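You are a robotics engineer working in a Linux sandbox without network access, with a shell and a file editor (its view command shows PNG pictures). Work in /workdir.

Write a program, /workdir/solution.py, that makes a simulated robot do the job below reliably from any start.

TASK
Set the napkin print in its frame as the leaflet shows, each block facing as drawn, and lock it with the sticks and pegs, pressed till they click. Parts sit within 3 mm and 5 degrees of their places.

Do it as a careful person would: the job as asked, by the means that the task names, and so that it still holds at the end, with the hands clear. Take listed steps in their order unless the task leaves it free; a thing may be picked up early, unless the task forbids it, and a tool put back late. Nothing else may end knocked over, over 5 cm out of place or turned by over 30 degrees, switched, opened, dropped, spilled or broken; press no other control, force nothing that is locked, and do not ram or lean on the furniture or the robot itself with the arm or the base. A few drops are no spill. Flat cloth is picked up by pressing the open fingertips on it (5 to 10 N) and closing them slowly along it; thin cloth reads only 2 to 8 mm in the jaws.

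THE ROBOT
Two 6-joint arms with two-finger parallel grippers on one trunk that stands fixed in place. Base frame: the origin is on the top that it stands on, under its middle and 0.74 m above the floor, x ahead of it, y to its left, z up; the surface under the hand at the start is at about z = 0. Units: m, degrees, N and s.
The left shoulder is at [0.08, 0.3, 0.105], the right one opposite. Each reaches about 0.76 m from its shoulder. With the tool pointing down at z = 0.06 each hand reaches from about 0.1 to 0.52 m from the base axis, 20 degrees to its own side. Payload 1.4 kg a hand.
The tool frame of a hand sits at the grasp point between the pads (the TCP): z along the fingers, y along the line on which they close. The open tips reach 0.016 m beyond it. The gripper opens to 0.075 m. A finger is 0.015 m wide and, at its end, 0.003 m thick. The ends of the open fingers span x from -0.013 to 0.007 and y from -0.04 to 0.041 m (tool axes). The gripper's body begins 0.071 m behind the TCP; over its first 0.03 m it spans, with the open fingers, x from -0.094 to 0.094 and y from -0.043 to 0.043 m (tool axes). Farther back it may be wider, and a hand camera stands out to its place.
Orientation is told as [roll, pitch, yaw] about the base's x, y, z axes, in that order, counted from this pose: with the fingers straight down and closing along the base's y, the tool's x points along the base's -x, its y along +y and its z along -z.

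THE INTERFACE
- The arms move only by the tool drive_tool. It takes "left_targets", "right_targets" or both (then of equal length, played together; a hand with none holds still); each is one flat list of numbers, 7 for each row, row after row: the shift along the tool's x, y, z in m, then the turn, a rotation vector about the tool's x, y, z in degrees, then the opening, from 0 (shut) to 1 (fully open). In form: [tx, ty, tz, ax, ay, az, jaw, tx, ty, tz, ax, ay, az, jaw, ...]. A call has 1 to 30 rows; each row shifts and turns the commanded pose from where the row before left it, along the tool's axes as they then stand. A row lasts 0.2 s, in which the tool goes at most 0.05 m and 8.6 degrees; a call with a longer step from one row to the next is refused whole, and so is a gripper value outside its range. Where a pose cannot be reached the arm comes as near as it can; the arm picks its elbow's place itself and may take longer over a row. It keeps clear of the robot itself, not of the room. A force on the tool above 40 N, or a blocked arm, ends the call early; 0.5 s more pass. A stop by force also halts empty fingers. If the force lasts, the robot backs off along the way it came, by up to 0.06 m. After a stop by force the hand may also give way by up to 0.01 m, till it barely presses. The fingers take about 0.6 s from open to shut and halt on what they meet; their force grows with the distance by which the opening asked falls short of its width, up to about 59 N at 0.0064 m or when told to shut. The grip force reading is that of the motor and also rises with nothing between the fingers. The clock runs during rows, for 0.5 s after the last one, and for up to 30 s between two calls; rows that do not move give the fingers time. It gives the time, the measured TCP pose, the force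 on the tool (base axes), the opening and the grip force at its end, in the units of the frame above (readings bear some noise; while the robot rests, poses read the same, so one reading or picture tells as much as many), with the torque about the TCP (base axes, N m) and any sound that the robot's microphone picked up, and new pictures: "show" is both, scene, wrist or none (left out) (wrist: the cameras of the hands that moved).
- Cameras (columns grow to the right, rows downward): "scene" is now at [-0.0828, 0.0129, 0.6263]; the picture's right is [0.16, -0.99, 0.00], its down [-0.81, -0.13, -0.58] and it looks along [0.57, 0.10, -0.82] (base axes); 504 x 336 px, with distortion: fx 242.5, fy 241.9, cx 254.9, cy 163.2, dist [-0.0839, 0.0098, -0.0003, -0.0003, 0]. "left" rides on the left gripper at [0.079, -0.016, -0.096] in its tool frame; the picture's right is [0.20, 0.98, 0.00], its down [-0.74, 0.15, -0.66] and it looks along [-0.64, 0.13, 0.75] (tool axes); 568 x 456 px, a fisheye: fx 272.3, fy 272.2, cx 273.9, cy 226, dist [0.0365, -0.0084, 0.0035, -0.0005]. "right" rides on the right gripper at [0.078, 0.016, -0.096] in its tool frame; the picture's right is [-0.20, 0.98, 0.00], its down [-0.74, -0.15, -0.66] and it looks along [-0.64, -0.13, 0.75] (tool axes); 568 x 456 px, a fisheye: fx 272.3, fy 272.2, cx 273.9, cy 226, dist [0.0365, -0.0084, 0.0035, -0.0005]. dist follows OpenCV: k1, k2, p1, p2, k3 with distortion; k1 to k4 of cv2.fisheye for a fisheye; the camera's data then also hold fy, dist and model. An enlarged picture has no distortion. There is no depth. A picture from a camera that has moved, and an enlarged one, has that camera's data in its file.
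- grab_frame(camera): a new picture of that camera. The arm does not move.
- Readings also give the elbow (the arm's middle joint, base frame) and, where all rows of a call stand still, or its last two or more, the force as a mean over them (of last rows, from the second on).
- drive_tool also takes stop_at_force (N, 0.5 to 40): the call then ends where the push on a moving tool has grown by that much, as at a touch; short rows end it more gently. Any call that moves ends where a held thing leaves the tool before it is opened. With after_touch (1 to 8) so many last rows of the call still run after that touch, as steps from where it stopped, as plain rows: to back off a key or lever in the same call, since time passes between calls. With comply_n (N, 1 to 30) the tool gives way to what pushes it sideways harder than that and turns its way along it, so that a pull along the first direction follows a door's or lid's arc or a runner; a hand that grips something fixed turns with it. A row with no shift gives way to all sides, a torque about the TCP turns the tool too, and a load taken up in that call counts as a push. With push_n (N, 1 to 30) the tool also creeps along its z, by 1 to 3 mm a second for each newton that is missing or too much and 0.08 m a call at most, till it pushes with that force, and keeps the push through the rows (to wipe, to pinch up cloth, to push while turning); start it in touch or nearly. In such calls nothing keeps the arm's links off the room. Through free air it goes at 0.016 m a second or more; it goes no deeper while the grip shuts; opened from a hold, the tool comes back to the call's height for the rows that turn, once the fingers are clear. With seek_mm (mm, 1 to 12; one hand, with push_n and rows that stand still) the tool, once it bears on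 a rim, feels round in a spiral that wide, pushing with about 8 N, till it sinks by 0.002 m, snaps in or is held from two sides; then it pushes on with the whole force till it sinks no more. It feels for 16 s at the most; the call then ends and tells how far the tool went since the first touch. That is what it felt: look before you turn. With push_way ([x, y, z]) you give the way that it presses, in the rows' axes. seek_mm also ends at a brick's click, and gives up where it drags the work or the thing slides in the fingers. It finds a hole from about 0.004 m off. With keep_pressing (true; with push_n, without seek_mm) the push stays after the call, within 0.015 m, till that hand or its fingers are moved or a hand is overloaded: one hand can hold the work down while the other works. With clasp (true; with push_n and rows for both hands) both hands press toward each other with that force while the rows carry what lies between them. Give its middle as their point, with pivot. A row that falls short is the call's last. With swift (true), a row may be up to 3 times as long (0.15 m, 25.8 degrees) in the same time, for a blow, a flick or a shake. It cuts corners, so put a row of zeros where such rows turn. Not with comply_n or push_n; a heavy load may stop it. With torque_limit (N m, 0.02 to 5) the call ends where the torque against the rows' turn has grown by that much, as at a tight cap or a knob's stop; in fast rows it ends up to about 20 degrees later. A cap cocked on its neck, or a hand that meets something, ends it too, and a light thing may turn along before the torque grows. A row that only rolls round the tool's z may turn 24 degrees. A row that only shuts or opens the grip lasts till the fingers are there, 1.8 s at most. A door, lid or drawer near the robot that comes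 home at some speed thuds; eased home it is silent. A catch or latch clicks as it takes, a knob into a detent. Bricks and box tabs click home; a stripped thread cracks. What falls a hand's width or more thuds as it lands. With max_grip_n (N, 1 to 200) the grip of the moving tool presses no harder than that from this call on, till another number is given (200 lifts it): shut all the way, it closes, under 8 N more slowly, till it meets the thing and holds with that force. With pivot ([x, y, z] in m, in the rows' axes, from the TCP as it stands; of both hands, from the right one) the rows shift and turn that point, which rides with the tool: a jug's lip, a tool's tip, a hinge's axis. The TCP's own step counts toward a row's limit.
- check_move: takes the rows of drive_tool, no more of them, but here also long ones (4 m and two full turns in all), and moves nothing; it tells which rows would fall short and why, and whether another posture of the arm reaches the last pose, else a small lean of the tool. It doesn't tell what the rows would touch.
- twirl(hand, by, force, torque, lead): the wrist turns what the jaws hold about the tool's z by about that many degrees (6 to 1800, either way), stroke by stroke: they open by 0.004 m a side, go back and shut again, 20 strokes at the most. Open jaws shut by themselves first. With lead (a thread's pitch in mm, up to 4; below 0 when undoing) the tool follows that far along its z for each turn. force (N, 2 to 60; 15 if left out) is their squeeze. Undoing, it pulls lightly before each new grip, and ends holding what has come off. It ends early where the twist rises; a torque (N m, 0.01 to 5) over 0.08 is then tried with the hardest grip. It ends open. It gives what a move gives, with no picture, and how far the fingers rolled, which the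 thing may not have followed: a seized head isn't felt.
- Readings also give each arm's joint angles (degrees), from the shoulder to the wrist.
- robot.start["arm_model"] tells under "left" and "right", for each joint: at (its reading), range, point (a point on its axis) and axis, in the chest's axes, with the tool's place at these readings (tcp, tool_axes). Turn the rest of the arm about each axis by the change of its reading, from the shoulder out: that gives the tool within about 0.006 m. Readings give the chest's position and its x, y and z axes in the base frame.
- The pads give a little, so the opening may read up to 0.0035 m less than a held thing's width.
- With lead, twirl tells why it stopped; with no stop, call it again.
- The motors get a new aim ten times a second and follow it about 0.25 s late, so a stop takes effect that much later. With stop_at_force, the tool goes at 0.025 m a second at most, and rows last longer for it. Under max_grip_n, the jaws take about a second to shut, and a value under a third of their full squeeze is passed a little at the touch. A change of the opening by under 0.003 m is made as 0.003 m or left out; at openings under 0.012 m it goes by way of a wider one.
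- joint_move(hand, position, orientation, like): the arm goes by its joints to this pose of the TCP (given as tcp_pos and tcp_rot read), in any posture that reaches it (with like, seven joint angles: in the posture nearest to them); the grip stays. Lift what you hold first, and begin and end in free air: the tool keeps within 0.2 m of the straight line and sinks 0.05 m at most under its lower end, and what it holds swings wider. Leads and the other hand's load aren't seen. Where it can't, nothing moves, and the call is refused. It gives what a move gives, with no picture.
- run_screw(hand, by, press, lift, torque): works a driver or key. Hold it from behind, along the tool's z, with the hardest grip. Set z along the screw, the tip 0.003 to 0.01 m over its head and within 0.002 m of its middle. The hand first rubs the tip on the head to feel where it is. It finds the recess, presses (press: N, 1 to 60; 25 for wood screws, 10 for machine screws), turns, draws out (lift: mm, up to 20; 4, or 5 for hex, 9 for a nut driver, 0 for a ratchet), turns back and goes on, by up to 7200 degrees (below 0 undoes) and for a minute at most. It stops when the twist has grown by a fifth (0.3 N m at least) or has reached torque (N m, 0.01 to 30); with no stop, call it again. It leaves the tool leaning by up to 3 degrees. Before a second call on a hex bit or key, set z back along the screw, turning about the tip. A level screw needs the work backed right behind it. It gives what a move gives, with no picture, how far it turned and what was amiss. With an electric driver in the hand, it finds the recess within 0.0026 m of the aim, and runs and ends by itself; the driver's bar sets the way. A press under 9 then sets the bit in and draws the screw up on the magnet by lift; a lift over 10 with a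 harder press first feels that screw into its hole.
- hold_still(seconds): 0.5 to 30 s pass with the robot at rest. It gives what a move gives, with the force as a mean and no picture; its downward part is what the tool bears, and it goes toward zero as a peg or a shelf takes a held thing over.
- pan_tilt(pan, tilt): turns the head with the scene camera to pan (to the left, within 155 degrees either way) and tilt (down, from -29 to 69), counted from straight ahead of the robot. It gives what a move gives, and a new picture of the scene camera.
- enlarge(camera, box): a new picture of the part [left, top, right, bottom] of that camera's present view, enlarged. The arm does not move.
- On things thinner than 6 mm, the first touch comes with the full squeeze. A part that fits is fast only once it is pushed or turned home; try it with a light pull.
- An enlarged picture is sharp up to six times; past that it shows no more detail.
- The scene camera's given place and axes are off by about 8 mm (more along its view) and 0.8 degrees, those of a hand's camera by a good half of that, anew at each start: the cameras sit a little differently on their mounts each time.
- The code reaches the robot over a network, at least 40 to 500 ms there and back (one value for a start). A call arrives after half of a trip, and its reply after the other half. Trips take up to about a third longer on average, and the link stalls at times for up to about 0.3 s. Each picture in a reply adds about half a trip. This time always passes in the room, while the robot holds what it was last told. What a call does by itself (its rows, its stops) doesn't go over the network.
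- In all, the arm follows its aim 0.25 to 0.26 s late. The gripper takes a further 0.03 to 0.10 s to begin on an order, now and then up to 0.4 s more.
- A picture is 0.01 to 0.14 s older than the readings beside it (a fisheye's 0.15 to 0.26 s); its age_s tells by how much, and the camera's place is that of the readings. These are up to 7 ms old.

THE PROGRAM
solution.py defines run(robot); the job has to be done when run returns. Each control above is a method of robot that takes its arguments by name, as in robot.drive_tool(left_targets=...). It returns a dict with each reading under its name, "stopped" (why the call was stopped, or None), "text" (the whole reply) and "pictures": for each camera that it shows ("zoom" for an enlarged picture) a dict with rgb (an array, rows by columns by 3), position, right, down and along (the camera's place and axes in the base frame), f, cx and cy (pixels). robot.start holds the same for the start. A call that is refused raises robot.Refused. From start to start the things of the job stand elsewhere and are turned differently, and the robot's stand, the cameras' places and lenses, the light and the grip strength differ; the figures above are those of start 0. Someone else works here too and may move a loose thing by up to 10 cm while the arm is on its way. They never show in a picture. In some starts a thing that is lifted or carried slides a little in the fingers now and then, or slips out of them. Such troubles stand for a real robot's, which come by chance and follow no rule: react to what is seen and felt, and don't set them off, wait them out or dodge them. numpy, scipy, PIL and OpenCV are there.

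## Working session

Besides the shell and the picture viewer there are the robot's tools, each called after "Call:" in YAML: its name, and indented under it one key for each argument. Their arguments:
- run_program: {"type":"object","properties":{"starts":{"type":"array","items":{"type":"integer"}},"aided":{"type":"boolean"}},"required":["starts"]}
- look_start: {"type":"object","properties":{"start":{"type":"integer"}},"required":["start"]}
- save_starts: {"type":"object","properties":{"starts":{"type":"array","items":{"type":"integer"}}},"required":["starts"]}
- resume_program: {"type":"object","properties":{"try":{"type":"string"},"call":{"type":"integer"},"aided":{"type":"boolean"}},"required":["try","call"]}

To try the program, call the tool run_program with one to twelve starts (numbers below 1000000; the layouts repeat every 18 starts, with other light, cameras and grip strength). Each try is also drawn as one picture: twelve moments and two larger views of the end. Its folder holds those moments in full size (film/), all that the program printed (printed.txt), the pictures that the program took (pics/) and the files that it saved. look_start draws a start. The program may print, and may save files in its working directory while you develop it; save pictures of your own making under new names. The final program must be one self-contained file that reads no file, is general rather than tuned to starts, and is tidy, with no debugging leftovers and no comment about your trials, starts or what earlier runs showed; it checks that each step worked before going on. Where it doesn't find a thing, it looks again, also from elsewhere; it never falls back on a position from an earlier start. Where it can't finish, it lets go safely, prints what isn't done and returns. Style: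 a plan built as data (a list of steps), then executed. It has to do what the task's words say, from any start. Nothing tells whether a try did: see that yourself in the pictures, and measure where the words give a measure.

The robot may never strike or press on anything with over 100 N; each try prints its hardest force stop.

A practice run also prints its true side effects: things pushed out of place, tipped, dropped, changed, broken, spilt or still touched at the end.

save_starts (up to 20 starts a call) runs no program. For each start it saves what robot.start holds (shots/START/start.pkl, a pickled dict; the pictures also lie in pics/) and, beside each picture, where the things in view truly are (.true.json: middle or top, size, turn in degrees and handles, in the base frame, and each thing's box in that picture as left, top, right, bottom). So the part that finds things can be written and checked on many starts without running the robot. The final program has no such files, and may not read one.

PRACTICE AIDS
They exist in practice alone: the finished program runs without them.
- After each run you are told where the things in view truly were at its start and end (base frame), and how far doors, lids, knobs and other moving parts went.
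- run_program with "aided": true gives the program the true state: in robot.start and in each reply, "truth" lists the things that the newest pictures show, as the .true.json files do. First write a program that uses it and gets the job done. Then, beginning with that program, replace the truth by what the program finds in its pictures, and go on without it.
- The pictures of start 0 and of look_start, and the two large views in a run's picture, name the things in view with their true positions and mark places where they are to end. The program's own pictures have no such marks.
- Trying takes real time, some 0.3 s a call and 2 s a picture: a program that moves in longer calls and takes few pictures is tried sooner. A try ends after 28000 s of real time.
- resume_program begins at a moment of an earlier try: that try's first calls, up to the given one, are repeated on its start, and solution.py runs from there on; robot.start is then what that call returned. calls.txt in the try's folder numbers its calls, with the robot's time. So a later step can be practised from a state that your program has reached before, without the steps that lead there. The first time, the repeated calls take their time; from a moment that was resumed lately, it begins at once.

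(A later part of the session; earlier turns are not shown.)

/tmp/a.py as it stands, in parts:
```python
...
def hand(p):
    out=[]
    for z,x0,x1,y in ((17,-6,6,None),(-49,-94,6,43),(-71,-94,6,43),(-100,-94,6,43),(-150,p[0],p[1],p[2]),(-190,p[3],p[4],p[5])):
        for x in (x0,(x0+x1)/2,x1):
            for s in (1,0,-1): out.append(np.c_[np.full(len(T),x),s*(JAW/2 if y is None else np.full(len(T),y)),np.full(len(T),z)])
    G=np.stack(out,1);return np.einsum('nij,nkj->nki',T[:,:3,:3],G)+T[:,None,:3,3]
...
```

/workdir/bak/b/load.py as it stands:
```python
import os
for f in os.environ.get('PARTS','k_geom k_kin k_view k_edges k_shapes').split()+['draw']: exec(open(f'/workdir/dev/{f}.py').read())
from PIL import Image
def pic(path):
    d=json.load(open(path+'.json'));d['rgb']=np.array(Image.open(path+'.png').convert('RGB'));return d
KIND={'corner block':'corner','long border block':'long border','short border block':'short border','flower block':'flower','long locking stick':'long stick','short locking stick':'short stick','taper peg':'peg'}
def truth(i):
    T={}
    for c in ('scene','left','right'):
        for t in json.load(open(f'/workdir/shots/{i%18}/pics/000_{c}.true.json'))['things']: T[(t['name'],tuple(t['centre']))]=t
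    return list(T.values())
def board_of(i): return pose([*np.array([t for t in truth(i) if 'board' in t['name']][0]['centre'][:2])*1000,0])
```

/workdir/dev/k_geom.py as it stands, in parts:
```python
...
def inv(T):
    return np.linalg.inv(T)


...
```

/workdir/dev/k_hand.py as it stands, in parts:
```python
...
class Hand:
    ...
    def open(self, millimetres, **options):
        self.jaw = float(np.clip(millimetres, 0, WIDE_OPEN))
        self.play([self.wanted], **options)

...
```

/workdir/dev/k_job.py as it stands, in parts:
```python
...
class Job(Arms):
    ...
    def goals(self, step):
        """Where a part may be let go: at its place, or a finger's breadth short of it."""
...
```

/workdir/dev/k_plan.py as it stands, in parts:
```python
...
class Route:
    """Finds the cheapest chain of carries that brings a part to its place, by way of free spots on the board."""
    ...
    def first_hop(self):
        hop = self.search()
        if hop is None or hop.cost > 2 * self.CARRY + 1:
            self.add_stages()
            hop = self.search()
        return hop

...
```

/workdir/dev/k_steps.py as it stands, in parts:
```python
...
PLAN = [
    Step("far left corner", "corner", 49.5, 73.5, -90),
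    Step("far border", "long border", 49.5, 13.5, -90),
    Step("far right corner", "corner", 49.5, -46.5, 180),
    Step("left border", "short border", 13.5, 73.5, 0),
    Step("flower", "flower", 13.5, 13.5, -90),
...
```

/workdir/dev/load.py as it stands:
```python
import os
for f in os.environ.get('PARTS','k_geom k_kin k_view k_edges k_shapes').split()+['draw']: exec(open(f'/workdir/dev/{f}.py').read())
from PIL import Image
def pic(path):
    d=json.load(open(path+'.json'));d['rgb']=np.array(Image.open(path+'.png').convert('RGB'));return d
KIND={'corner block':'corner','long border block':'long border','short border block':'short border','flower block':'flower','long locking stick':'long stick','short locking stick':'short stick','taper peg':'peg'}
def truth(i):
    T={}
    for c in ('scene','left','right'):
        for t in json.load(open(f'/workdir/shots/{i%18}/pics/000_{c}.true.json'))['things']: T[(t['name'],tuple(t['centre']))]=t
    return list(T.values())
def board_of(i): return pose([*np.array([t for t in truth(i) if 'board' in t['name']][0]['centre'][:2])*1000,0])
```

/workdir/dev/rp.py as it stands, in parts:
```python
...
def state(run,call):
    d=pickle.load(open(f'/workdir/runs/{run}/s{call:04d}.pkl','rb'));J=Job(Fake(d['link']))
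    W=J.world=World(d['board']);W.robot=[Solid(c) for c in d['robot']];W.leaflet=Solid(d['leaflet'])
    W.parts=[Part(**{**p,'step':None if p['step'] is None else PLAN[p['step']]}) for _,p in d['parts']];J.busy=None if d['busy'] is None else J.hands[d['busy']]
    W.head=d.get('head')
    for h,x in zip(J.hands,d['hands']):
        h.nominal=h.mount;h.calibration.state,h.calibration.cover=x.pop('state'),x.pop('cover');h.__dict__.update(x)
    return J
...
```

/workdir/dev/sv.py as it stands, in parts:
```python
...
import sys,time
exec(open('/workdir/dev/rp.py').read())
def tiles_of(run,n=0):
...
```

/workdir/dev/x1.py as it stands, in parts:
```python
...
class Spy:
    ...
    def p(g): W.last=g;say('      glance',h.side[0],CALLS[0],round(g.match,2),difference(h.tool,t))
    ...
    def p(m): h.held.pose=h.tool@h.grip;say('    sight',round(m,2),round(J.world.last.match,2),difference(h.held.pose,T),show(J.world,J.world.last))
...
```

```bash
cd /workdir; for r in runs/03[6-9]* runs/04[01]*; do echo == $r; awk '/pick .*stick/{p=1} /pick (corner|long border|short border|flower|peg)/{p=0} p&&/pick|grip [0-9]|height over|misfit|slipped|Trouble/' $r/log.txt 2>/dev/null | cut -c1-150; done
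```

```text
== runs/036_start218
  pick short stick right cost 3.3 at [ 295.9 -244.6   18. ] lean 0 0 tip 16.0 to [ 13.5 -74.2  18.9] final
  pick short stick right cost 3.3 at [ 295.4 -244.    18. ] lean 0 0 tip 16.0 to [ 13.5 -74.2  18.9] final
    grip 0.78 [ 0.2 -0.2 -0.8 -0.3 -0.7 -0.2] w 9.0 v070
    grip 0.83 [-0.2 -0.2  0.2  0.2 -0.5  0.2] w 9.0 v071
    misfit short stick [-0.4 -8.5 -0.   0.4]
    misfit short stick [-0.5  0.9 -0.1  1.7]
  pick long stick left cost 9.5 at [490.   47.4   4.9] lean 0 70 tip 2.9 to [  5.  344.   10.2] stage
  pick long stick left cost 9.4 at [490.3  47.3  15.3] lean 7 70 tip 4.9 to [  5.  344.   10.2] stage
  pick long stick left cost 9.5 at [490.1  47.9   5. ] lean 0 70 tip 3.0 to [  5.  344.   10.2] stage
  pick long stick left cost 9.5 at [491.8  49.6   5. ] lean 0 70 tip 3.0 to [  5.  344.   10.2] stage
  pick long stick left cost 9.4 at [491.4  48.2  15. ] lean 6 70 tip 5.1 to [  5.  344.   10.2] stage
    grip 0.97 [-4.4  1.5 14.3 -0.5 -6.9  0.7] w 16.9 v081
  pick long stick left cost 3.2 at [294.5 394.8  17.9] lean 0 0 tip 15.9 to [-48.7   0.   18.9] final
  pick long stick left cost 3.2 at [286.5 392.4  17.9] lean 0 0 tip 15.9 to [-48.7   0.   18.9] final
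    grip 0.76 [ 0.3  0.1 -1.  -0.5  0.3  1.1] w 9.0 v086
    grip 0.75 [-0.1  0.2  2.6 -0.4 -2.  -0.1] w 9.0 v087
      height over -0.9 [ 1.8 -0.2]
    misfit long stick [-7.   0.9  0.1  0.6]
    misfit long stick [ 0.4  0.6 -0.   0.5]
== runs/036_start219
== runs/036_start220
== runs/036_start223
  pick short stick right cost 3.2 at [ 409.4 -337.7   14.1] lean 9 0 tip 9.6 to [ 13.5 -72.4  18.9] final
    grip 0.73 [-3.8 -0.1 -2.2 -0.3  1.7  0.3] w 8.8 v082
    grip 0.68 [-1.3 -0.1  0.7 -0.2 -2.9 -0.5] w 8.8 v083
    misfit short stick [-0.6 -7.8 -0.1  0.4]
    misfit short stick [-0.4  0.3 -0.   0.1]
  pick long stick left cost 3.2 at [421.  103.4  18. ] lean 0 0 tip 16.0 to [-48.5   0.   18.9] final
    grip 0.51 [-0.6 -0.1  0.4  0.3  0.2  0.3] w 8.8 v088
    grip 0.64 [-0.1 -0.1 -1.1  0.7  0.3  0.3] w 8.8 v089
      height over -0.8 [-0.  -0.4]
    misfit long stick [-8.1  1.4 -0.   1. ]
    misfit long stick [ 0.6  1.5 -0.   0.5]
== runs/037_start220
== runs/038_start220
== runs/039_start220
== runs/040_start220
  pick short stick right cost 3.2 at [ 309.9 -321.4   16.6] lean 10 0 tip 14.6 to [ 13.5 -72.5  18.9] final
    grip 0.8 [ 1.8 -0.3 -0.4 -0.1 -1.1  0. ] w 8.9 v009
    grip 0.77 [-0.  -0.1 -0.6  0.2  1.1  0.3] w 8.9 v010
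    misfit short stick [-1.  -9.7 -0.   0.2]
    misfit short stick [-0.3  0.7 -0.   0.1]
  pick long stick left cost 3.3 at [444.3  28.5  17.9] lean 0 0 tip 15.9 to [-48.6  -0.   18.9] final
   !! pick Enough()
== runs/041_start235
  pick short stick right cost 3.3 at [ 477.4 -269.7   15.4] lean 7 15 tip 10.9 to [ 13.5 -72.8  18.9] final
    grip 0.48 [ 0.5 -0.3 -0.8 -0.4  2.6 -1.1] w 9.0 v065
    grip 0.64 [ 0.2 -0.5 -3.1  0.4 -2.  -0. ] w 9.0 v066
    misfit short stick [ 0.  -9.9 -0.1  1. ]
   !! check_place Trouble('the short stick is not in its place')
   !! push Trouble('the short stick is not in its place')
   !! check_place Trouble('the short stick is not in its place')
   !! push Trouble('the short stick is not in its place')
   !! choose Trouble('no hand can get there to take the short stick')
   !! sweep Trouble('no hand can get there to take the short stick')
   !! fetch Trouble('no hand can get there to take the short stick')
   !! choose Trouble('no hand can get there to take the short stick')
   !! sweep Trouble('no hand can get there to take the short stick')
   !! fetch Trouble('no hand can get there to take the short stick')
   !! choose Trouble('no hand can get there to take the short stick')
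   !! sweep Trouble('no hand can get there to take the short stick')
   !! fetch Trouble('no hand can get there to take the short stick')
   !! choose Trouble('no hand can get there to take the short stick')
   !! sweep Trouble('no hand can get there to take the short stick')
   !! fetch Trouble('no hand can get there to take the short stick')
   !! choose Trouble('no hand can get there to take the short stick')
   !! sweep Trouble('no hand can get there to take the short stick')
   !! fetch Trouble('no hand can get there to take the short stick')
   !! choose Trouble('no hand can get there to take the short stick')
   !! sweep Trouble('no hand can get there to take the short stick')
   !! fetch Trouble('no hand can get there to take the short stick')
== runs/041_start237
  pick short stick right cost 12.9 at [ 317.4 -311.8    5. ] lean 0 0 tip 4.9 to [ -25. -165.    5.] stage
    grip 0.93 [-0.2 -0.2 -0.2  0.6 -0.8 -0.1] w 16.8 v066
  pick short stick left cost 9.6 at [265.  -58.3  14.3] lean 0 70 tip 12.3 to [-85.  381.5  10.2] stage
    grip 0.94 [-0.2  0.5  2.8 -0.6 -3.5  0.5] w 16.8 v070
  pick short stick left cost 3.2 at [206.3 487.2  18.2] lean 0 0 tip 16.2 to [ 13.5 -72.   18.9] final
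    grip 0.68 [-0.1  0.4  0.6 -0.1 -0.1  0.2] w 8.8 v074
    grip 0.79 [-0.2  0.   0.3  0.3 -0.5 -0.1] w 8.8 v075
    misfit short stick [ -0.3 -10.1  -0.1   0. ]
    misfit short stick [-0.3  1.1 -0.   0.1]
  pick long stick left cost 3.5 at [420.1  38.3  17.9] lean 0 0 tip 15.9 to [-48.5   0.   18.9] final
    grip 0.8 [ 0.3  0.4  2.3 -1.  -1.6  0.5] w 8.8 v080
    grip 0.83 [-0.2  0.   0.   0.3  0.1  0.1] w 8.8 v081
      height over -1.4 [ 0.8 -1.5]
    misfit long stick [-8.  -0.4 -0.   0.3]
    misfit long stick [ 0.5  0.5 -0.   0.6]
== runs/041_start238
  pick short stick right cost 3.2 at [ 314.9 -299.4   16.7] lean 11 0 tip 12.3 to [ 13.5 -72.   18.9] final
    grip 0.76 [-0.3 -0.2 -0.8 -0.  -1.3 -0.1] w 8.8 v063
    grip 0.8 [ 0.  -0.2 -0.4  0.4 -0.7  0.1] w 8.8 v064
    misfit short stick [-0.8 -8.1 -0.   0.2]
    misfit short stick [-0.8  1.7 -0.   0. ]
  pick long stick left cost 3.4 at [448.2  50.5  17.9] lean 0 0 tip 15.9 to [-48.8   0.   18.9] final
  pick long stick left cost 3.4 at [449.6  55.3  17.9] lean 0 0 tip 13.4 to [-48.8   0.   18.9] final
    grip 0.49 [-0.4 -0.2  0.6  0.1 -0.3  0.1] w 8.8 v071
    grip 0.64 [ 0.5 -0.1 -1.1  0.6 -1.3  0.4] w 8.8 v072
      height over 2.3 [ 0.  -0.4]
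    grip 0.67 [ 0.2 -0.  -0.1  0.3 -1.4  0.3] w 8.8 v073
    grip 0.72 [ 0.2  0.1  1.1 -0.  -1.6  0.1] w 8.8 v074
      height over 4.6 [-0.2 -0.2]
   !! fetch Trouble('the long stick does not go down between the walls')
  pick long stick left cost 3.4 at [449.1  53.   21.2] lean 15 15 tip 16.9 to [-48.8   0.   18.9] final
  pick long stick right cost 3.5 at [450.8  55.9  17.9] lean 15 15 tip 13.6 to [-48.8   0.   18.9] final
    grip 0.57 [-0.3 -0.   0.8 -0.5  0.3  0.1] w 9.0 v080
    grip 0.53 [ 0.4  0.2 -0.3 -0.8  0.7  0.5] w 9.0 v081
      height over 0.9 [2.1 0.1]
    misfit long stick [-9.2  1.  -0.   1. ]
    misfit long stick [ 0.7  0.3 -0.1  0.5]
== runs/041_start242
  pick short stick right cost 5.2 at [ 181.1 -313.7   18. ] lean 15 15 tip 16.0 to [ 13.5 -73.3  18.9] final
    grip 0.69 [ 0.2 -0.6 -0.6 -0.4  0.4 -0.1] w 9.0 v066
    grip 0.91 [ 0.3  0.1  0.4  0.3 -1.7 -0.1] w 9.0 v067
    misfit short stick [  0.2 -10.   -0.    1.4]
    misfit short stick [ 0.3  1.5 -0.   0.4]
  pick long stick left cost 3.2 at [399.9  80.6  17.9] lean 0 0 tip 15.9 to [-48.5  -0.   18.9] final
    grip 0.58 [-0.3  0.4 -2.8 -0.1  3.1  1.1] w 9.0 v072
    grip 0.51 [-0.1 -0.2  2.  -0.2 -4.3 -0.2] w 9.0 v073
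      height over 1.2 [ 1.  -0.4]
    misfit long stick [-10.3   1.   -0.    2.9]
    misfit long stick [ 1.   1.5 -0.   0.6]
== runs/041_start246
  pick short stick right cost 3.1 at [ 377.8 -506.     9. ] lean 0 0 tip 7.0 to [ 13.5 -72.7  18.9] final
    grip 0.79 [ 0.1 -0.3 -1.6 -0.  -0.9 -0.1] w 9.0 v067
    grip 0.83 [-0.3 -0.2  0.7  0.3 -0.3  0.2] w 9.0 v068
    misfit short stick [-0.5 -8.1 -0.1  0. ]
    misfit short stick [-0.7  0.8 -0.1  0.8]
  pick long stick right cost 3.2 at [450.1 -50.2  17.9] lean 0 0 tip 13.4 to [-48.8   0.   18.9] final
    grip 0.73 [  0.4  -1.   -9.3   1.5 -11.9  -0.7] w 9.0 v073
   !! fetch Trouble('something is in the way of the right hand')
   !! play Trouble('the right arm was stopped: stopped in row 4 (right hand): the held thing left the tool; the commanded pose is now the measured one
  pick long stick left cost 10.0 at [474.6 -37.3  13.3] lean 12 71 tip 17.8 to [ -44.  -240.    10.2] stage
  pick long stick right cost 9.5 at [476.1 -37.8  11.6] lean 5 70 tip 13.2 to [  35.  -344.    10.2] stage
   !! play Trouble('the right arm was stopped: stopped in row 18 (right hand): the held thing left the tool; the commanded pose is now the measured on
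   !! fetch Trouble('the right arm was stopped: stopped in row 18 (right hand): the held thing left the tool; the commanded pose is now the measured o
  pick long stick right cost 9.5 at [ 140.  -461.5    5. ] lean 0 70 tip 3.0 to [  35.  -344.    10.2] stage
    grip 0.93 [-1.8 -0.2  1.4  1.   0.8  0.5] w 16.9 v086
  pick long stick right cost 3.2 at [ 331.3 -389.2   17.7] lean 0 0 tip 13.2 to [-48.8   0.   18.9] final
    grip 0.67 [-0.3  0.   0.   0.2 -0.1 -0.2] w 9.0 v090
    grip 0.75 [ 0.3  0.  -0.6 -0.  -1.6 -0.2] w 9.0 v091
      height over 1.7 [1.6 0. ]
    misfit long stick [-8.4 -1.  -0.   0.3]
    misfit long stick [ 0.7 -0.3 -0.   0.2]
== runs/041_start249
  pick short stick right cost 11.8 at [ 360.3 -321.7    5. ] lean 0 0 tip 5.0 to [ -25. -165.    5.] stage
    grip 0.8 [-0.5 -0.5  0.2  0.3 -1.2 -0.2] w 16.9 v054
  pick short stick left cost 9.6 at [263.4 -62.3  14.1] lean 0 70 tip 12.1 to [-85.  381.5  10.2] stage
    grip 0.91 [ 0.   0.3  1.1 -0.7 -1.6  0. ] w 16.9 v058
  pick short stick left cost 3.2 at [196.4 483.8  18.2] lean 0 0 tip 13.7 to [ 13.5 -73.6  18.9] final
    grip 0.55 [-0.3  0.3  0.4 -0.1 -0.6  0.8] w 9.0 v062
    grip 0.75 [-0.2  0.2  0.  -0.2 -0.7 -0.4] w 9.0 v063
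    misfit short stick [-0.2 -9.4 -0.1  0.3]
    misfit short stick [ 0.4  1.1 -0.2  3.3]
  pick long stick left cost 3.2 at [415.3 200.7  18. ] lean 0 0 tip 16.0 to [-48.7   0.   18.9] final
    grip 0.65 [-0.6  0.3 -1.8 -0.3  3.8  0.6] w 8.9 v068
    grip 0.73 [ 0.1  0.   2.7 -1.3 -4.6  0.3] w 8.9 v069
      height over 0.3 [ 2.2 -1.2]
    misfit long stick [-8.4  1.2  0.   1.3]
    misfit long stick [ 0.4  0.8 -0.   0.7]
```

```bash
cd /workdir; cat dev/k_shapes.py dev/k_plan.py
```

```text
class Shape:
    """A rigid thing: the edges by which it is seen and the convex solids that it fills."""

    def __init__(self, rows, solids, colour=None, paint=None):
        """`paint` holds points at which its `colour` shows."""
        self.rows, self.solids, self.colour, self.paint = np.vstack(rows), solids, colour, paint
        self.corners = np.vstack([solid.corners for solid in solids])
        self.half = np.abs(self.corners).max(0)
        self.skin = np.vstack([self.corners, np.unique(box_edges(-self.half, self.half)[:, POINT], axis=0)])

    def edges(self, eye):
        return self.rows

    def image(self, view, distance):
        """The form of a picture in which its edges show best."""
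        return view.log


def leaf(start, end, width):
    start, end, t = np.array(start, float), np.array(end, float), np.arange(12) / 6
    across = unit(end - start)[::-1] * [1, -1]
    return start + np.outer(1 - np.abs(1 - t), end - start) + np.outer(width * np.sin(np.pi * t), across)


def bar(left, bottom, right, top):
    return np.array([(left, bottom), (right, bottom), (right, top), (left, top)], float)


def ring(centre, radius, contrast):
    ways = [turn(a * Z) @ X for a in range(0, 360, 24)]
    return [edge(centre + radius * u - 0.1 * np.cross(Z, u), centre + radius * u + 0.1 * np.cross(Z, u), u, [Z],
                 contrast) for u in ways]


class Block(Shape):
    """A wooden printing block with a raised, inked pattern on its +z face."""

    def __init__(self, length, width, ink, contrast, pattern):
        half = np.array([length / 2 - 0.2, width / 2 - 0.2, 11.6])
        rows = [box_edges(-half, half - 1.2 * Z, 0.6, 2.5 if length < 50 else 3.5)]
        for outline in pattern:
            for a, b in zip(outline, np.roll(outline, -1, 0)):
                out = unit([b[1] - a[1], a[0] - b[0], 0])
                rows += [edge((*a, z), (*b, z), out, (Z, side), contrast) for z, side in ((11.6, -out), (10.4, out))]
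        paint = [(*(point + outline.mean(0)) / 2, 11.6) for outline in pattern[1:] for point in outline]
        super().__init__(rows, [box(-half, half)], ink, np.array(paint))
        self.outline = rows[0]

    def edges(self, eye):
        """The pattern does not count when it is seen nearly edge-on."""
        return self.rows if angle(eye - self.half * Z, Z) < 76 else self.outline


def border_block(length):
    leaves = [leaf((x, -9.5), (x, 5.5), 4) for x in range(6 - length // 2, length // 2, 12)]
    return Block(length, 24, "blue", (1, 0.7, 0.1), [bar(1 - length / 2, 6.5, length / 2 - 1, 10.5)] + leaves)


def corner_block():
    angle_bar = np.array([(-10.5, -11), (-6.5, -11), (-6.5, 6.5), (11, 6.5), (11, 10.5), (-10.5, 10.5)])
    return Block(24, 24, "red", (0.3, 1, 0.7), [angle_bar, leaf((-5, 5), (9.2, -9.2), 5)])


def flower_block():
    leaves = [leaf((x, side * 1.1), (x + 14, side * 17), 3.5) for x in (-36, -22, -8) for side in (1, -1)]
    ways = [(turn(a * Z) @ X)[:2] for a in range(36, 360, 72)]
    petals = [leaf((28.2, 0) + 3.5 * u, (28.2, 0) + 16.1 * u, 4.75) for u in ways]
    return Block(96, 48, "green", (1, 0.5, 0.5), [bar(-42.2, -1, 13, 1)] + leaves + petals)


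def stick(length):
    half = np.array([length / 2, 5, 9])
    outline = box_edges(-half, half, 1, 2.5, ((-1, 0.6, 0.6), (-0.6, 1, 0.3)))
    return Shape([outline], [box(-half, half)], "brown", np.outer(np.linspace(-0.48, 0.48, 20), length * X))


class Peg(Shape):
    """A turned brass peg; its pilot points along -z."""

    PROFILE = ((-23.5, 2.8), (-22.2, 3.8), (-16.6, 3.8), (-16.5, 5.3), (-2.5, 5.9), (10.5, 5.9), (10.6, 10.3),
               (21.3, 10.3), (23.5, 6.5))
    GOLD = (0.0, 0.0, 1.0)

    def __init__(self):
        ways = [turn(a * Z) @ X for a in range(0, 360, 30)]
        parts = (self.PROFILE[:3], self.PROFILE[3:6], self.PROFILE[6:])
        solids = [Solid([r * u + z * Z for z, r in part for u in ways]) for part in parts]
        super().__init__([np.zeros((0, WEIGHT + 1))], solids, "gold", np.array(list(itertools.product((-2, 2), (-2, 2), range(-20, 21, 4)))))
        self.skin = np.array([np.interp(z, *np.transpose(self.PROFILE)) * u + z * Z for z in np.linspace(-23.5, 23.5, 22) for u in ways])

    def image(self, view, distance):
        """How little yellow each pixel is, with the brass's highlights painted over."""
        yellow = view.log[..., 1] - view.log[..., 2]
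        yellow = np.minimum(yellow, np.percentile(yellow[::4, ::4][view.valid[::4, ::4] > 0], 15) + 0.8)
        return -cv2.morphologyEx(yellow, cv2.MORPH_CLOSE, disc(round(2.2 * view.focal[0] / distance)))[..., None] * np.float32(self.GOLD)

    def edges(self, eye):
        rows, bearing, distance = [], heading(eye), math.hypot(*eye[:2])
        for (z0, r0), (z1, r1) in zip(self.PROFILE, self.PROFILE[1:]):
            if z1 - z0 > 3:
                limb = math.degrees(math.acos(np.clip((r0 + (r1 - r0) * (eye[2] - z0) / (z1 - z0)) / distance, -1, 1)))
                for u in turn(np.outer([bearing - limb, bearing + limb], Z)) @ X:
                    rows.append(edge(r0 * u + z0 * Z, r1 * u + z1 * Z, u, (), self.GOLD, 1, 1.6))
        for (z, r), way, arc in ((self.PROFILE[0], -1, 3), (self.PROFILE[6], -1, 7), (self.PROFILE[7], 1, 7)):
            side = bearing + (180 if way * (eye[2] - z) > 0 else 0)
            for a in np.linspace(-75, 75, 2 * arc + 1):
                if r < 4 or abs(a) > 40 or (way > 0 and abs(eye[2] - z) > 0.3 * distance):
                    u = turn((side + a) * Z) @ X
                    point, along = r * u + z * Z, 0.1 * np.cross(Z, u)
                    rows.append(edge(point - along, point + along, way * Z, (), self.GOLD))
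        if abs(eye[2]) <= 0.3 * distance:
            across = 5 * turn((bearing + 90) * Z) @ X
            rows.append(edge(23.5 * Z - across, 23.5 * Z + across, Z, (), self.GOLD, 1, 1.6))
        return np.vstack(rows)


PEG_LYING, PILOT = pose(8 * Z, turn(80 * Y)), 7.0

# The frame's axes: x away from the robot, y to the left, z up from its underside.
FRAME_INNER, FRAME_OUTER, FLOOR, RIM = np.array([61.5, 85.5]), np.array([71.5, 95.5]), 9.9, 19.0
HOLES = np.array([(-51.8, 13.0, FLOOR), (13.0, -75.8, FLOOR)])


def frame_shape():
    rows, solids = [], [box((*-FRAME_OUTER, 0), (*FRAME_OUTER, FLOOR))]
    for hole in HOLES:
        rows += ring(hole, 4.5, BRIGHTER)
    for out in (X, -X, Y, -Y):
        along = np.abs(np.cross(Z, out))

        def line(half, z):
            middle, arm = out * (half @ np.abs(out[:2])) + z * Z, along * (half @ along[:2] - 1)
            return middle - arm, middle + arm

        for ends, side, facing, contrast, weight in (
                (line(FRAME_INNER + 0.1, RIM), out, -out, BRIGHTER, 1), (line(FRAME_INNER, FLOOR - 0.2), -out, -out, BRIGHTER, 1),
                (line(FRAME_OUTER - 0.2, RIM), -out, out, BRIGHTER, 1), (line(FRAME_OUTER, 0), out, out, BRIGHTER, 0.4),
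                (line(FRAME_INNER, RIM), out, out, ANY, 0.15), (line(FRAME_OUTER, RIM), out, -out, ANY, 0.25)):
            rows.append(edge(*ends, side, [facing], contrast, weight, 4))
        inner = FRAME_INNER * np.abs(out[:2]) + FRAME_OUTER * along[:2]
        solids.append(Solid([p for half in (inner, FRAME_OUTER) for z in (FLOOR, RIM) for p in line(half + along[:2], z)]))
    return Shape(rows, solids)


# The board's axes: as the frame's, from the middle of its underside. It carries a rack for the pegs.
BOARD_HALF, BOARD_TOP = np.array([135.0, 400.0]), 9.0
RACK_LOW, RACK_HIGH = np.array([45.0, -370, BOARD_TOP]), np.array([85.0, -270, 21])
RACK_HOLES = np.array([(65.0, -295, 21), (65.0, -345, 21)])
FRAME_ON_BOARD = pose((-35, 0, BOARD_TOP))


def board_shape():
    felt = bar(*(4 - BOARD_HALF), *(BOARD_HALF - 4))
    rows = [edge((*a, BOARD_TOP), (*b, BOARD_TOP), (b[1] - a[1], a[0] - b[0], 0), [Z], (1, 0.6, 0.1), 1, 6)
            for a, b in zip(felt, np.roll(felt, -1, 0))]
    outer = bar(*-BOARD_HALF, *BOARD_HALF)
    for a, b in zip(outer, np.roll(outer, -1, 0)):
        out = (b[1] - a[1], a[0] - b[0], 0)
        rows += [edge((*a, z), (*b, z), out, [out], contrast, 0.4, 6) for z, contrast in ((BOARD_TOP, DARKER), (0, BRIGHTER))]
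    rows += [box_edges(RACK_LOW, RACK_HIGH, 0.6, 4)] + ring(RACK_HOLES[0], 4.7, BRIGHTER) + ring(RACK_HOLES[1], 4.7, BRIGHTER)
    return Shape(rows, [box((*-BOARD_HALF, 0), (*BOARD_HALF, BOARD_TOP)), box(RACK_LOW, RACK_HIGH)])


def post(x, y, radius, height):
    return Solid([radius * turn(a * Z) @ X + (x, y, z) for a in range(0, 360, 45) for z in (0, height)])


def leaflet_shape():
    """The leaflet leans back; its axes start at the middle of its foot."""
    ends, up = [210 * Y, -210 * Y], np.array([190.0, 0, 265])
    rows = [edge(*ends, X, (), (0, 0.3, 1), 1, 6)] + [edge(end, end + 0.15 * up, -end, (), (0, 0.3, 1), 1, 4) for end in ends]
    return Shape(rows, [Solid([end + corner for end in ends for corner in (0 * X, up - 25 * X, up * X)])])


class Group(Shape):
    """Several shapes at fixed poses, seen as one."""

    def __init__(self, members):
        self.members = members
        self.solids = [solid.moved(T) for shape, T in members for solid in shape.solids]

    def edges(self, eye):
        rows = [shape.edges(carry(inv(T), eye)).copy() for shape, T in self.members]
        for own, (_, T) in zip(rows, self.members):
            own[:, POINT] = carry(T, own[:, POINT])
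            for columns in (ALONG, SIDE, FACE_A, FACE_B):
                own[:, columns] = own[:, columns] @ T[:3, :3].T
        return np.vstack(rows)


SHAPES = {"corner": corner_block(), "short border": border_block(48), "long border": border_block(96),
          "flower": flower_block(), "short stick": stick(95), "long stick": stick(170), "peg": Peg()}
FRAME, BOARD, LEAFLET = frame_shape(), board_shape(), leaflet_shape()


ROBOT_STAND = [post(0, 0, 48, 700), post(60, 300, 40, 130), post(60, -300, 40, 130)]
DRESS_FORM = post(285, 470, 200, 800)  # In the board's axes: it stands beyond the far left corner.


def room_for(tools, openings, solids):
    points = np.array([gripper_points(round(opening)) for opening in openings])
    return clearance(points @ tools[:, :3, :3].transpose(0, 2, 1) + tools[:, None, :3, 3], solids)


def reach_cost(world, hand, tools, rise=18):
    """What it costs a hand to take these poses, coming from above; infinite where it cannot."""
    stack = np.array([tools, tools])
    stack[1, ..., 2, 3] += rise
    joints = hand.calibration.joints_for(stack, hand.linkage.at)
    margin = hand.calibration.margin(joints).min(0)
    cost = 0.5 * (np.degrees(np.arccos(np.clip(-tools[:, 2, 2], -1, 1))) / 30) ** 2 + 0.04 * np.maximum(12 - margin, 0)
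    cost += 0.02 * np.maximum(75 - (tools @ hand.mount)[:, 2, 3], 0)
    body = carry(tools, BODY_CORNERS)[..., :2]
    for axis, room in ((hand.linkage.base[:2], 100), (0, 70)):
        cost += 0.05 * np.maximum(room - np.linalg.norm(body - axis, axis=-1).min(1), 0)
    for posture, extra in hand.shunned:
        cost[np.abs(joints[0] - posture).max(1) < 12] += extra
    wrists = tools[:, :3, :3] @ hand.linkage.wrist + tools[:, :3, 3]
    housings = wrists + 41 * unit((wrists - hand.linkage.base) * [1, 1, 0])
    room = np.min([solid.distance(housings) for solid in world.furniture()], 0)
    return np.where((margin > 3) & (room > 70), cost, np.inf)


@functools.cache
def grasps_of(kind):
    """The ways to hold a part: tool poses in its axes, the widths between the pads, and what each costs."""
    shape, found = SHAPES[kind], []
    if kind == "peg":
        holds = [(turn(roll * Z) @ Y, Z, z * Z, width, cost + abs(roll) / 80) for roll in (0, -25, 25) for z, width, cost in ((16, 20.6, 0), (1, 11.8, 0.6))]
        depths = [(4, 0), (1.5, 0.4)]
    else:
        middles = [(0, 0)] + [(way * (shape.half[0] - 13), 1) for way in (1, -1) if shape.half[0] > 30]
        holds = [(face, np.roll(face, 1), x * X, 2 * shape.half @ face, cost) for face in (X, Y, Z) if shape.half @ face < 30
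                 for x, cost in middles if x * face[0] == 0]
        depths = [(4.5, 0), (2, 0.1), (0, 0.2), (-2, 0.5)]
    for (face, first, middle, width, cost), sign, lean in itertools.product(holds, (1, -1), range(0, 360, 15)):
        approach = turn(face * lean) @ first
        axes = np.column_stack([np.cross(sign * face, approach), sign * face, approach])
        for depth, shallow in depths:
            grasp = pose(middle + (depth - TIP) * approach, axes)
            if clearance(carry(grasp, gripper_points(round(width + 2)))[None], shape.solids)[0] > 0:
                found.append((grasp, width, cost + shallow))
    return [np.array(column) for column in zip(*found)]


@dataclass
class Drop:
    """Where a part is let go, and where it then rests; `rest` is None at the part's final place."""
    release: np.ndarray
    rest: int = None
    cost: float = 0.0


@dataclass
class Hop:
    """One carry of a part by one hand."""
    hand: Hand
    grasp: np.ndarray
    width: float
    release: np.ndarray
    rest: np.ndarray
    cost: float


class Route:
    """Finds the cheapest chain of carries that brings a part to its place, by way of free spots on the board."""

    CARRY, PICK_GAP, RELEASE_GAP = 2.0, 11.0, 4.0

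    def __init__(self, world, hands, part, goals):
        self.world, self.hands, self.part = world, hands, part
        self.grasps, self.widths, self.costs = grasps_of(part.kind)
        self.solids = world.obstacles(but=part)
        self.rests, self.drops = [part.pose], list(goals)

    def first_hop(self):
        hop = self.search()
        if hop is None or hop.cost > 2 * self.CARRY + 1:
            self.add_stages()
            hop = self.search()
        return hop

    def add_stages(self):
        shape, present = self.part.shape, self.part.pose[2, :3]
        others = [solid for solid in self.solids if solid.corners[:, 2].max() > BOARD_TOP + 1]
        outline = np.linspace(shape.corners, shape.corners * [-1, 1, 1], 9).reshape(-1, 3)
        for lying, tilts in resting_ways(self.part.kind, present):
            spots = self.edge_spots() if tilts and shape.half[0] > 30 else self.free_spots(others)
            rests = [self.world.board @ pose((x, y, BOARD_TOP), turn(yaw * Z)) @ lying for x, y, yaw in spots]
            for rest, room in zip(rests, clearance(carry(np.array(rests), outline), others)):
                if room >= 12:
                    self.rests.append(rest)
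                    for tilt in [0 * X] + tilts:
                        release = rest @ pose(axes=turn(tilt))
                        release = shifted(release, (BOARD_TOP - carry(release, shape.corners)[:, 2].min()) * Z)
                        self.drops.append(Drop(release, len(self.rests) - 1, np.linalg.norm(tilt) / 50))

    def free_spots(self, others):
        """Places on the felt, well apart and near the middle between the arms, each with many headings."""
        grid = np.array(list(itertools.product(range(-105, 106, 15), range(-360, 361, 15), [BOARD_TOP + 5])))
        at, reach = carry(self.world.board, grid), min(self.part.shape.half[0], 15)
        room = clearance(at[:, None], others, 70.0) - reach
        spots = []
        for index in np.argsort(np.abs(at[:, 1]) + 0.5 * np.abs(at[:, 0] - 260) - 2 * room):
            if room[index] > 20 and all(math.dist(grid[index], spot) > 65 for spot in spots):
                spots.append(grid[index])
        return [(x, y, yaw) for x, y, _ in spots[:9] for yaw in range(0, 360, 30)]

    def edge_spots(self):
        """Places where a long part's end juts out over the board's edge, so that a finger fits under it."""
        x, y = BOARD_HALF + 29 - self.part.shape.half[0]
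        return ([(-x, along, yaw) for along in range(-360, 361, 30) for yaw in (0, 180)]
                + [(along, side * y, yaw) for along in range(-120, 121, 30) for side in (1, -1) for yaw in (90, -90)])

    def rough_costs(self, poses):
        """For each hand, grasp and pose of the part: the cost as far as the reach and the table decide it."""
        tools = np.array(poses) @ self.grasps[:, None]
        result = np.full((len(self.hands), *tools.shape[:2]), np.inf)
        fair = tools[..., 2, 2] < -0.25
        fair[fair] = carry(tools[fair], BODY_CORNERS)[..., 2].min(1) > 1
        for costs, hand in zip(result, self.hands):
            costs[fair] = reach_cost(self.world, hand, tools[fair])
        return result

    def refine(self, costs, place, gap):
        """Adds to the costs of holding the part at one pose what the lack of room there costs.

        A peg at its hole also has to stay in the scene camera's sight.
        """
        open_to = np.flatnonzero(np.isfinite(costs).any(0))
        tools = place @ self.grasps[open_to]
        room = room_for(tools, self.widths[open_to] + gap, self.solids)
        costs[:, open_to] += np.where(room > 0.9, 0.15 * np.maximum(3.5 - room, 0), np.inf)
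        if self.part.kind == "peg" and place[2, 2] > 0.99:
            line = carry(place, -16 * Z) + np.outer(np.arange(10, 300, 8), unit((self.world.head - place)[:3, 3]))
            costs[:, open_to] += 2.5 * (clearance(carry(inv(tools), line), finger_solids(20) + HAND_BODY) < 2)

    def search(self):
        take, leave = self.rough_costs(self.rests), self.rough_costs([drop.release for drop in self.drops])
        take += self.costs[:, None] + self.CARRY
        leads_to = np.array([-1 if drop.rest is None else drop.rest for drop in self.drops])
        extra, refined = np.array([drop.cost for drop in self.drops]), set()
        while True:
            to_go, choices = np.full(len(self.rests), np.inf), []
            for _ in range(3):
                after = leave + (extra + np.append(to_go, 0)[leads_to])
                total = (take + after.min(-1)[..., None]).reshape(-1, len(self.rests))
                to_go = total.min(0)
                choices.insert(0, (total.argmin(0), after.argmin(-1).ravel()))
            if not np.isfinite(to_go[0]):
                return None
            rest, hops, known = 0, [], len(refined)
            for holds, drops in choices:
                drop = drops[holds[rest]]
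                hops.append((*divmod(holds[rest], len(self.grasps)), self.drops[drop]))
                for key, costs, place, gap in ((("take", rest), take[..., rest], self.rests[rest], self.PICK_GAP),
                                               (("leave", drop), leave[..., drop], self.drops[drop].release, self.RELEASE_GAP)):
                    if key not in refined and np.isfinite(costs).any():
                        refined.add(key)
                        self.refine(costs, place, gap)
                if (rest := leads_to[drop]) < 0:
                    break
            if len(refined) == known:
                hand, grasp, drop = hops[0]
                return Hop(self.hands[hand], self.grasps[grasp], self.widths[grasp], drop.release,
                           None if drop.rest is None else self.rests[drop.rest], to_go[0])


def resting_ways(kind, up):
    """How a part may be laid down on the way: its poses on a top, each with the tilts from which it falls into it."""
    if kind == "peg":
        return [(PEG_LYING, [])]
    half, top = SHAPES[kind].half, nearest_axis(up)
    ways = [(top, [])]
    if top[2] < 1:
        tilts = [way * 20 * axis for way in (1, -1) for axis in ((X,) if half[0] > 30 else (X, Y))]
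        ways += [(face, tilts) for face in ([Z, -Z] if "stick" in kind else [Z] if top[2] == 0 else [Y, -Y])]
    return [(pose(abs(half @ face) * Z, face_up(face)), tilts) for face, tilts in ways]
```

```bash
cd /workdir; python3 - <<'E'
import glob,re
for r in sorted(glob.glob('runs/0[234]*/log.txt')):
    kind=None
    for l in open(r):
        m=re.match(r'  pick (.*?) (left|right) cost.*lean (\d+) (\d+).*(final|stage)',l)
        if m: kind=m.groups()
        m=re.match(r'    grip ([\d.]+) \[(.*?)\] w ([\d.]+) (\w+)',l)
        if m:
            v=[float(x) for x in m[2].split()]
            if max(map(abs,v[:3]))>3.5 or max(map(abs,v[3:]))>5: print(r[5:-8],kind,m[1],v,m[3],m[4])
        if 'slipped' in l and 'check_grip' in l or ('left the tool' in l and 'STOP' in l): print(r[5:-8],kind,l.strip()[:90])
E
```

```text
025_start181 ('peg', 'right', '18', '10', 'stage') 0.6 [-4.2, 0.2, 1.5, 0.0, -0.3, 0.0] 19.7 v090
025_start182 ('long border', 'left', '0', '0', 'final') STOP 86 stopped in row 5 (left hand): the held thing left the tool; the commanded pose is 
025_start185 ('long stick', 'left', '0', '0', 'final') 0.57 [-0.5, -0.2, -1.9, 0.6, 6.5, -0.3] 9.1 v072
029_start208 ('long stick', 'left', '15', '15', 'final') 0.62 [-0.2, -0.4, -1.3, 0.5, 7.9, -1.2] 9.0 v085
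035_start206 ('long stick', 'left', '6', '0', 'final') 0.64 [-0.9, 0.9, -1.4, -0.1, 8.0, 0.0] 9.0 v024
036_start218 ('long stick', 'left', '6', '70', 'stage') 0.97 [-4.4, 1.5, 14.3, -0.5, -6.9, 0.7] 16.9 v081
036_start219 ('corner', 'right', '45', '45', 'final') 0.81 [0.9, -0.0, 3.7, -0.0, 11.3, -0.2] 22.6 v063
036_start220 ('long border', 'left', '0', '0', 'final') STOP 326 stopped in row 11 (left hand): the held thing left the tool; the commanded pose i
036_start223 ('short stick', 'right', '9', '0', 'final') 0.73 [-3.8, -0.1, -2.2, -0.3, 1.7, 0.3] 8.8 v082
041_start242 ('corner', 'left', '15', '15', 'stage') 0.81 [-0.4, -0.2, 0.3, 0.0, -6.5, -0.0] 22.3 v052
041_start246 ('long stick', 'right', '0', '0', 'final') 0.73 [0.4, -1.0, -9.3, 1.5, -11.9, -0.7] 9.0 v073
041_start246 ('long stick', 'right', '0', '0', 'final') STOP 530 stopped in row 4 (right hand): the held thing left the tool; the commanded pose i
041_start246 ('long stick', 'right', '5', '70', 'stage') STOP 582 stopped in row 18 (right hand): the held thing left the tool; the commanded pose 
041_start246 ('peg', 'right', '35', '45', 'final') STOP 722 stopped in row 9 (right hand): the held thing left the tool; the commanded pose i
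041_start246 ('peg', 'right', '0', '25', 'stage') 0.82 [-6.0, -0.2, -1.1, -0.1, 1.5, -0.3] 10.4 v109
```

```bash
cd /workdir; cat > dev/gt.py <<'E'
exec(open('/workdir/dev/rp.py').read())
import re,sys
def raw_for(run,v,side):
    a=cv2.imread(f'/workdir/runs/{run}/{v}.jpg');a=cv2.resize(a,(142,114),interpolation=cv2.INTER_AREA).astype(float)
    best=(1e9,None)
    for f in glob.glob(f'/workdir/runs/{run}/pics/*_{side}.png'):
        b=cv2.resize(cv2.imread(f),(142,114),interpolation=cv2.INTER_AREA)
        best=min(best,(np.abs(a-b).mean(),f[:-4]))
    return best[1]
cases=[]
for r in sorted(glob.glob('/workdir/runs/0[34]*/log.txt'))+['/workdir/runs/029_start208/log.txt','/workdir/runs/025_start185/log.txt']:
    run=r.split('/')[-2];call=None;pk=None;n=0
    for l in open(r):
        m=re.match(r'FETCH (.*) call (\d+)',l)
        if m: call=int(m[2]);step=m[1]
        m=re.match(r'  pick (.*?) (left|right) cost.*lean (\d+) (\d+) tip ([\d.]+).*(final|stage)',l)
        if m: pk=m.groups();n=0
        m=re.match(r'    grip ([\d.]+) \[(.*?)\] w ([\d.]+) (\w+)',l)
        if m and 'stick' in pk[0] and pk[5]=='final' and n<2:
            n+=1
            try:
                J=state(run,call);st=[s for s in PLAN if s.name==step][0];part=[p for p in J.world.parts if p.kind==st.kind][0]
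                hop=Route(J.world,J.hands,part,J.goals(st)).first_hop()
                if hop.hand.side!=pk[1]: print('other hand');continue
                cases.append((run,call,step,pk[1],inv(hop.grasp),float(m[3]),raw_for(run,m[4],pk[1]),m[1],m[2]));print(cases[-1][:4],cases[-1][5:],flush=True)
            except Exception as e: print(run,repr(e))
pickle.dump(cases,open('/workdir/dev/grips.pkl','wb'))
E
timeout 570 python dev/gt.py
```

```text
('035_start206', 410, 'short stick', 'right') (9.0, '/workdir/runs/035_start206/pics/472_right', '0.95', ' 0.  -0.5 -1.4 -0.7 -0.5 -0.3')
('035_start206', 410, 'short stick', 'right') (9.0, '/workdir/runs/035_start206/pics/477_right', '0.98', ' 0.1  0.1  0.5  0.8 -1.5  0. ')
('035_start206', 444, 'long stick', 'left') (9.0, '/workdir/runs/035_start206/pics/512_left', '0.64', '-0.9  0.9 -1.4 -0.1  8.   0. ')
('035_start206', 444, 'long stick', 'left') (9.0, '/workdir/runs/035_start206/pics/521_left', '0.5', ' 0.3 -0.2  2.1 -0.2 -2.3  0.1')
('036_start218', 446, 'short stick', 'right') (9.0, '/workdir/runs/036_start218/pics/507_right', '0.78', ' 0.2 -0.2 -0.8 -0.3 -0.7 -0.2')
('036_start218', 446, 'short stick', 'right') (9.0, '/workdir/runs/036_start218/pics/513_right', '0.83', '-0.2 -0.2  0.2  0.2 -0.5  0.2')
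('036_start218', 548, 'long stick', 'left') (9.0, '/workdir/runs/036_start218/pics/614_left', '0.76', ' 0.3  0.1 -1.  -0.5  0.3  1.1')
('036_start218', 548, 'long stick', 'left') (9.0, '/workdir/runs/036_start218/pics/619_left', '0.75', '-0.1  0.2  2.6 -0.4 -2.  -0.1')
('036_start223', 569, 'short stick', 'right') (8.8, '/workdir/runs/036_start223/pics/639_right', '0.73', '-3.8 -0.1 -2.2 -0.3  1.7  0.3')
('036_start223', 569, 'short stick', 'right') (8.8, '/workdir/runs/036_start223/pics/647_right', '0.68', '-1.3 -0.1  0.7 -0.2 -2.9 -0.5')
('036_start223', 612, 'long stick', 'left') (8.8, '/workdir/runs/036_start223/pics/683_left', '0.51', '-0.6 -0.1  0.4  0.3  0.2  0.3')
('036_start223', 612, 'long stick', 'left') (8.8, '/workdir/runs/036_start223/pics/692_left', '0.64', '-0.1 -0.1 -1.1  0.7  0.3  0.3')
('040_start220', 467, 'short stick', 'right') (8.9, '/workdir/runs/040_start220/pics/538_right', '0.8', ' 1.8 -0.3 -0.4 -0.1 -1.1  0. ')
('040_start220', 467, 'short stick', 'right') (8.9, '/workdir/runs/040_start220/pics/545_right', '0.77', '-0.  -0.1 -0.6  0.2  1.1  0.3')
('041_start235', 485, 'short stick', 'right') (9.0, '/workdir/runs/041_start235/pics/552_right', '0.48', ' 0.5 -0.3 -0.8 -0.4  2.6 -1.1')
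('041_start235', 485, 'short stick', 'right') (9.0, '/workdir/runs/041_start235/pics/558_right', '0.64', ' 0.2 -0.5 -3.1  0.4 -2.  -0. ')
('041_start237', 510, 'short stick', 'left') (8.8, '/workdir/runs/041_start237/pics/576_left', '0.68', '-0.1  0.4  0.6 -0.1 -0.1  0.2')
('041_start237', 510, 'short stick', 'left') (8.8, '/workdir/runs/041_start237/pics/583_left', '0.79', '-0.2  0.   0.3  0.3 -0.5 -0.1')
('041_start237', 553, 'long stick', 'left') (8.8, '/workdir/runs/041_start237/pics/619_left', '0.8', ' 0.3  0.4  2.3 -1.  -1.6  0.5')
('041_start237', 553, 'long stick', 'left') (8.8, '/workdir/runs/041_start237/pics/624_left', '0.83', '-0.2  0.   0.   0.3  0.1  0.1')
('041_start238', 455, 'short stick', 'right') (8.8, '/workdir/runs/041_start238/pics/519_right', '0.76', '-0.3 -0.2 -0.8 -0.  -1.3 -0.1')
('041_start238', 455, 'short stick', 'right') (8.8, '/workdir/runs/041_start238/pics/526_right', '0.8', ' 0.  -0.2 -0.4  0.4 -0.7  0.1')
('041_start238', 511, 'long stick', 'left') (8.8, '/workdir/runs/041_start238/pics/575_left', '0.49', '-0.4 -0.2  0.6  0.1 -0.3  0.1')
('041_start238', 511, 'long stick', 'left') (8.8, '/workdir/runs/041_start238/pics/581_left', '0.64', ' 0.5 -0.1 -1.1  0.6 -1.3  0.4')
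('041_start238', 579, 'long stick', 'right') (9.0, '/workdir/runs/041_start238/pics/654_right', '0.57', '-0.3 -0.   0.8 -0.5  0.3  0.1')
('041_start238', 579, 'long stick', 'right') (9.0, '/workdir/runs/041_start238/pics/664_right', '0.53', ' 0.4  0.2 -0.3 -0.8  0.7  0.5')
('041_start242', 561, 'short stick', 'right') (9.0, '/workdir/runs/041_start242/pics/632_right', '0.69', ' 0.2 -0.6 -0.6 -0.4  0.4 -0.1')
('041_start242', 561, 'short stick', 'right') (9.0, '/workdir/runs/041_start242/pics/643_right', '0.91', ' 0.3  0.1  0.4  0.3 -1.7 -0.1')
('041_start242', 611, 'long stick', 'left') (9.0, '/workdir/runs/041_start242/pics/680_left', '0.58', '-0.3  0.4 -2.8 -0.1  3.1  1.1')
('041_start242', 611, 'long stick', 'left') (9.0, '/workdir/runs/041_start242/pics/689_left', '0.51', '-0.1 -0.2  2.  -0.2 -4.3 -0.2')
('041_start246', 468, 'short stick', 'right') (9.0, '/workdir/runs/041_start246/pics/535_right', '0.79', ' 0.1 -0.3 -1.6 -0.  -0.9 -0.1')
('041_start246', 468, 'short stick', 'right') (9.0, '/workdir/runs/041_start246/pics/541_right', '0.83', '-0.3 -0.2  0.7  0.3 -0.3  0.2')
('041_start246', 506, 'long stick', 'right') (9.0, '/workdir/runs/041_start246/pics/573_right', '0.73', '  0.4  -1.   -9.3   1.5 -11.9  -0.7')
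('041_start246', 662, 'long stick', 'right') (9.0, '/workdir/runs/041_start246/pics/733_right', '0.67', '-0.3  0.   0.   0.2 -0.1 -0.2')
('041_start246', 662, 'long stick', 'right') (9.0, '/workdir/runs/041_start246/pics/739_right', '0.75', ' 0.3  0.  -0.6 -0.  -1.6 -0.2')
('041_start249', 447, 'short stick', 'left') (9.0, '/workdir/runs/041_start249/pics/509_left', '0.55', '-0.3  0.3  0.4 -0.1 -0.6  0.8')
('041_start249', 447, 'short stick', 'left') (9.0, '/workdir/runs/041_start249/pics/517_left', '0.75', '-0.2  0.2  0.  -0.2 -0.7 -0.4')
('041_start249', 485, 'long stick', 'left') (8.9, '/workdir/runs/041_start249/pics/552_left', '0.65', '-0.6  0.3 -1.8 -0.3  3.8  0.6')
('041_start249', 485, 'long stick', 'left') (8.9, '/workdir/runs/041_start249/pics/559_left', '0.73', ' 0.1  0.   2.7 -1.3 -4.6  0.3')
('029_start208', 450, 'short stick', 'right') (9.0, '/workdir/runs/029_start208/pics/514_right', '0.78', ' 0.  -0.2 -0.6  0.  -1.3  0.1')
('029_start208', 450, 'short stick', 'right') (9.0, '/workdir/runs/029_start208/pics/522_right', '0.78', '-0.3 -0.2  0.4  0.3 -0.7 -0.1')
('029_start208', 516, 'long stick', 'left') (9.0, '/workdir/runs/029_start208/pics/581_left', '0.62', '-0.2 -0.4 -1.3  0.5  7.9 -1.2')
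('029_start208', 551, 'long stick', 'right') (9.0, '/workdir/runs/029_start208/pics/617_right', '0.5', '-0.4 -0.   1.2 -0.4  0.5  0.6')
('029_start208', 551, 'long stick', 'right') (9.0, '/workdir/runs/029_start208/pics/625_right', '0.63', ' 0.   0.2 -0.3 -1.   0.   0.2')
('025_start185', 396, 'short stick', 'right') (9.0, '/workdir/runs/025_start185/pics/463_right', '0.8', ' 0.4 -0.3 -0.4 -0.1 -1.3 -0.3')
('025_start185', 396, 'short stick', 'right') (9.0, '/workdir/runs/025_start185/pics/471_right', '0.81', '-0.2 -0.3  0.1  0.5 -0.4  0.3')
('025_start185', 438, 'long stick', 'left') (9.1, '/workdir/runs/025_start185/pics/505_left', '0.57', '-0.5 -0.2 -1.9  0.6  6.5 -0.3')
('025_start185', 438, 'long stick', 'left') (9.1, '/workdir/runs/025_start185/pics/511_left', '0.51', ' 0.3 -0.1  0.3  0.5 -2.   0.2')
```

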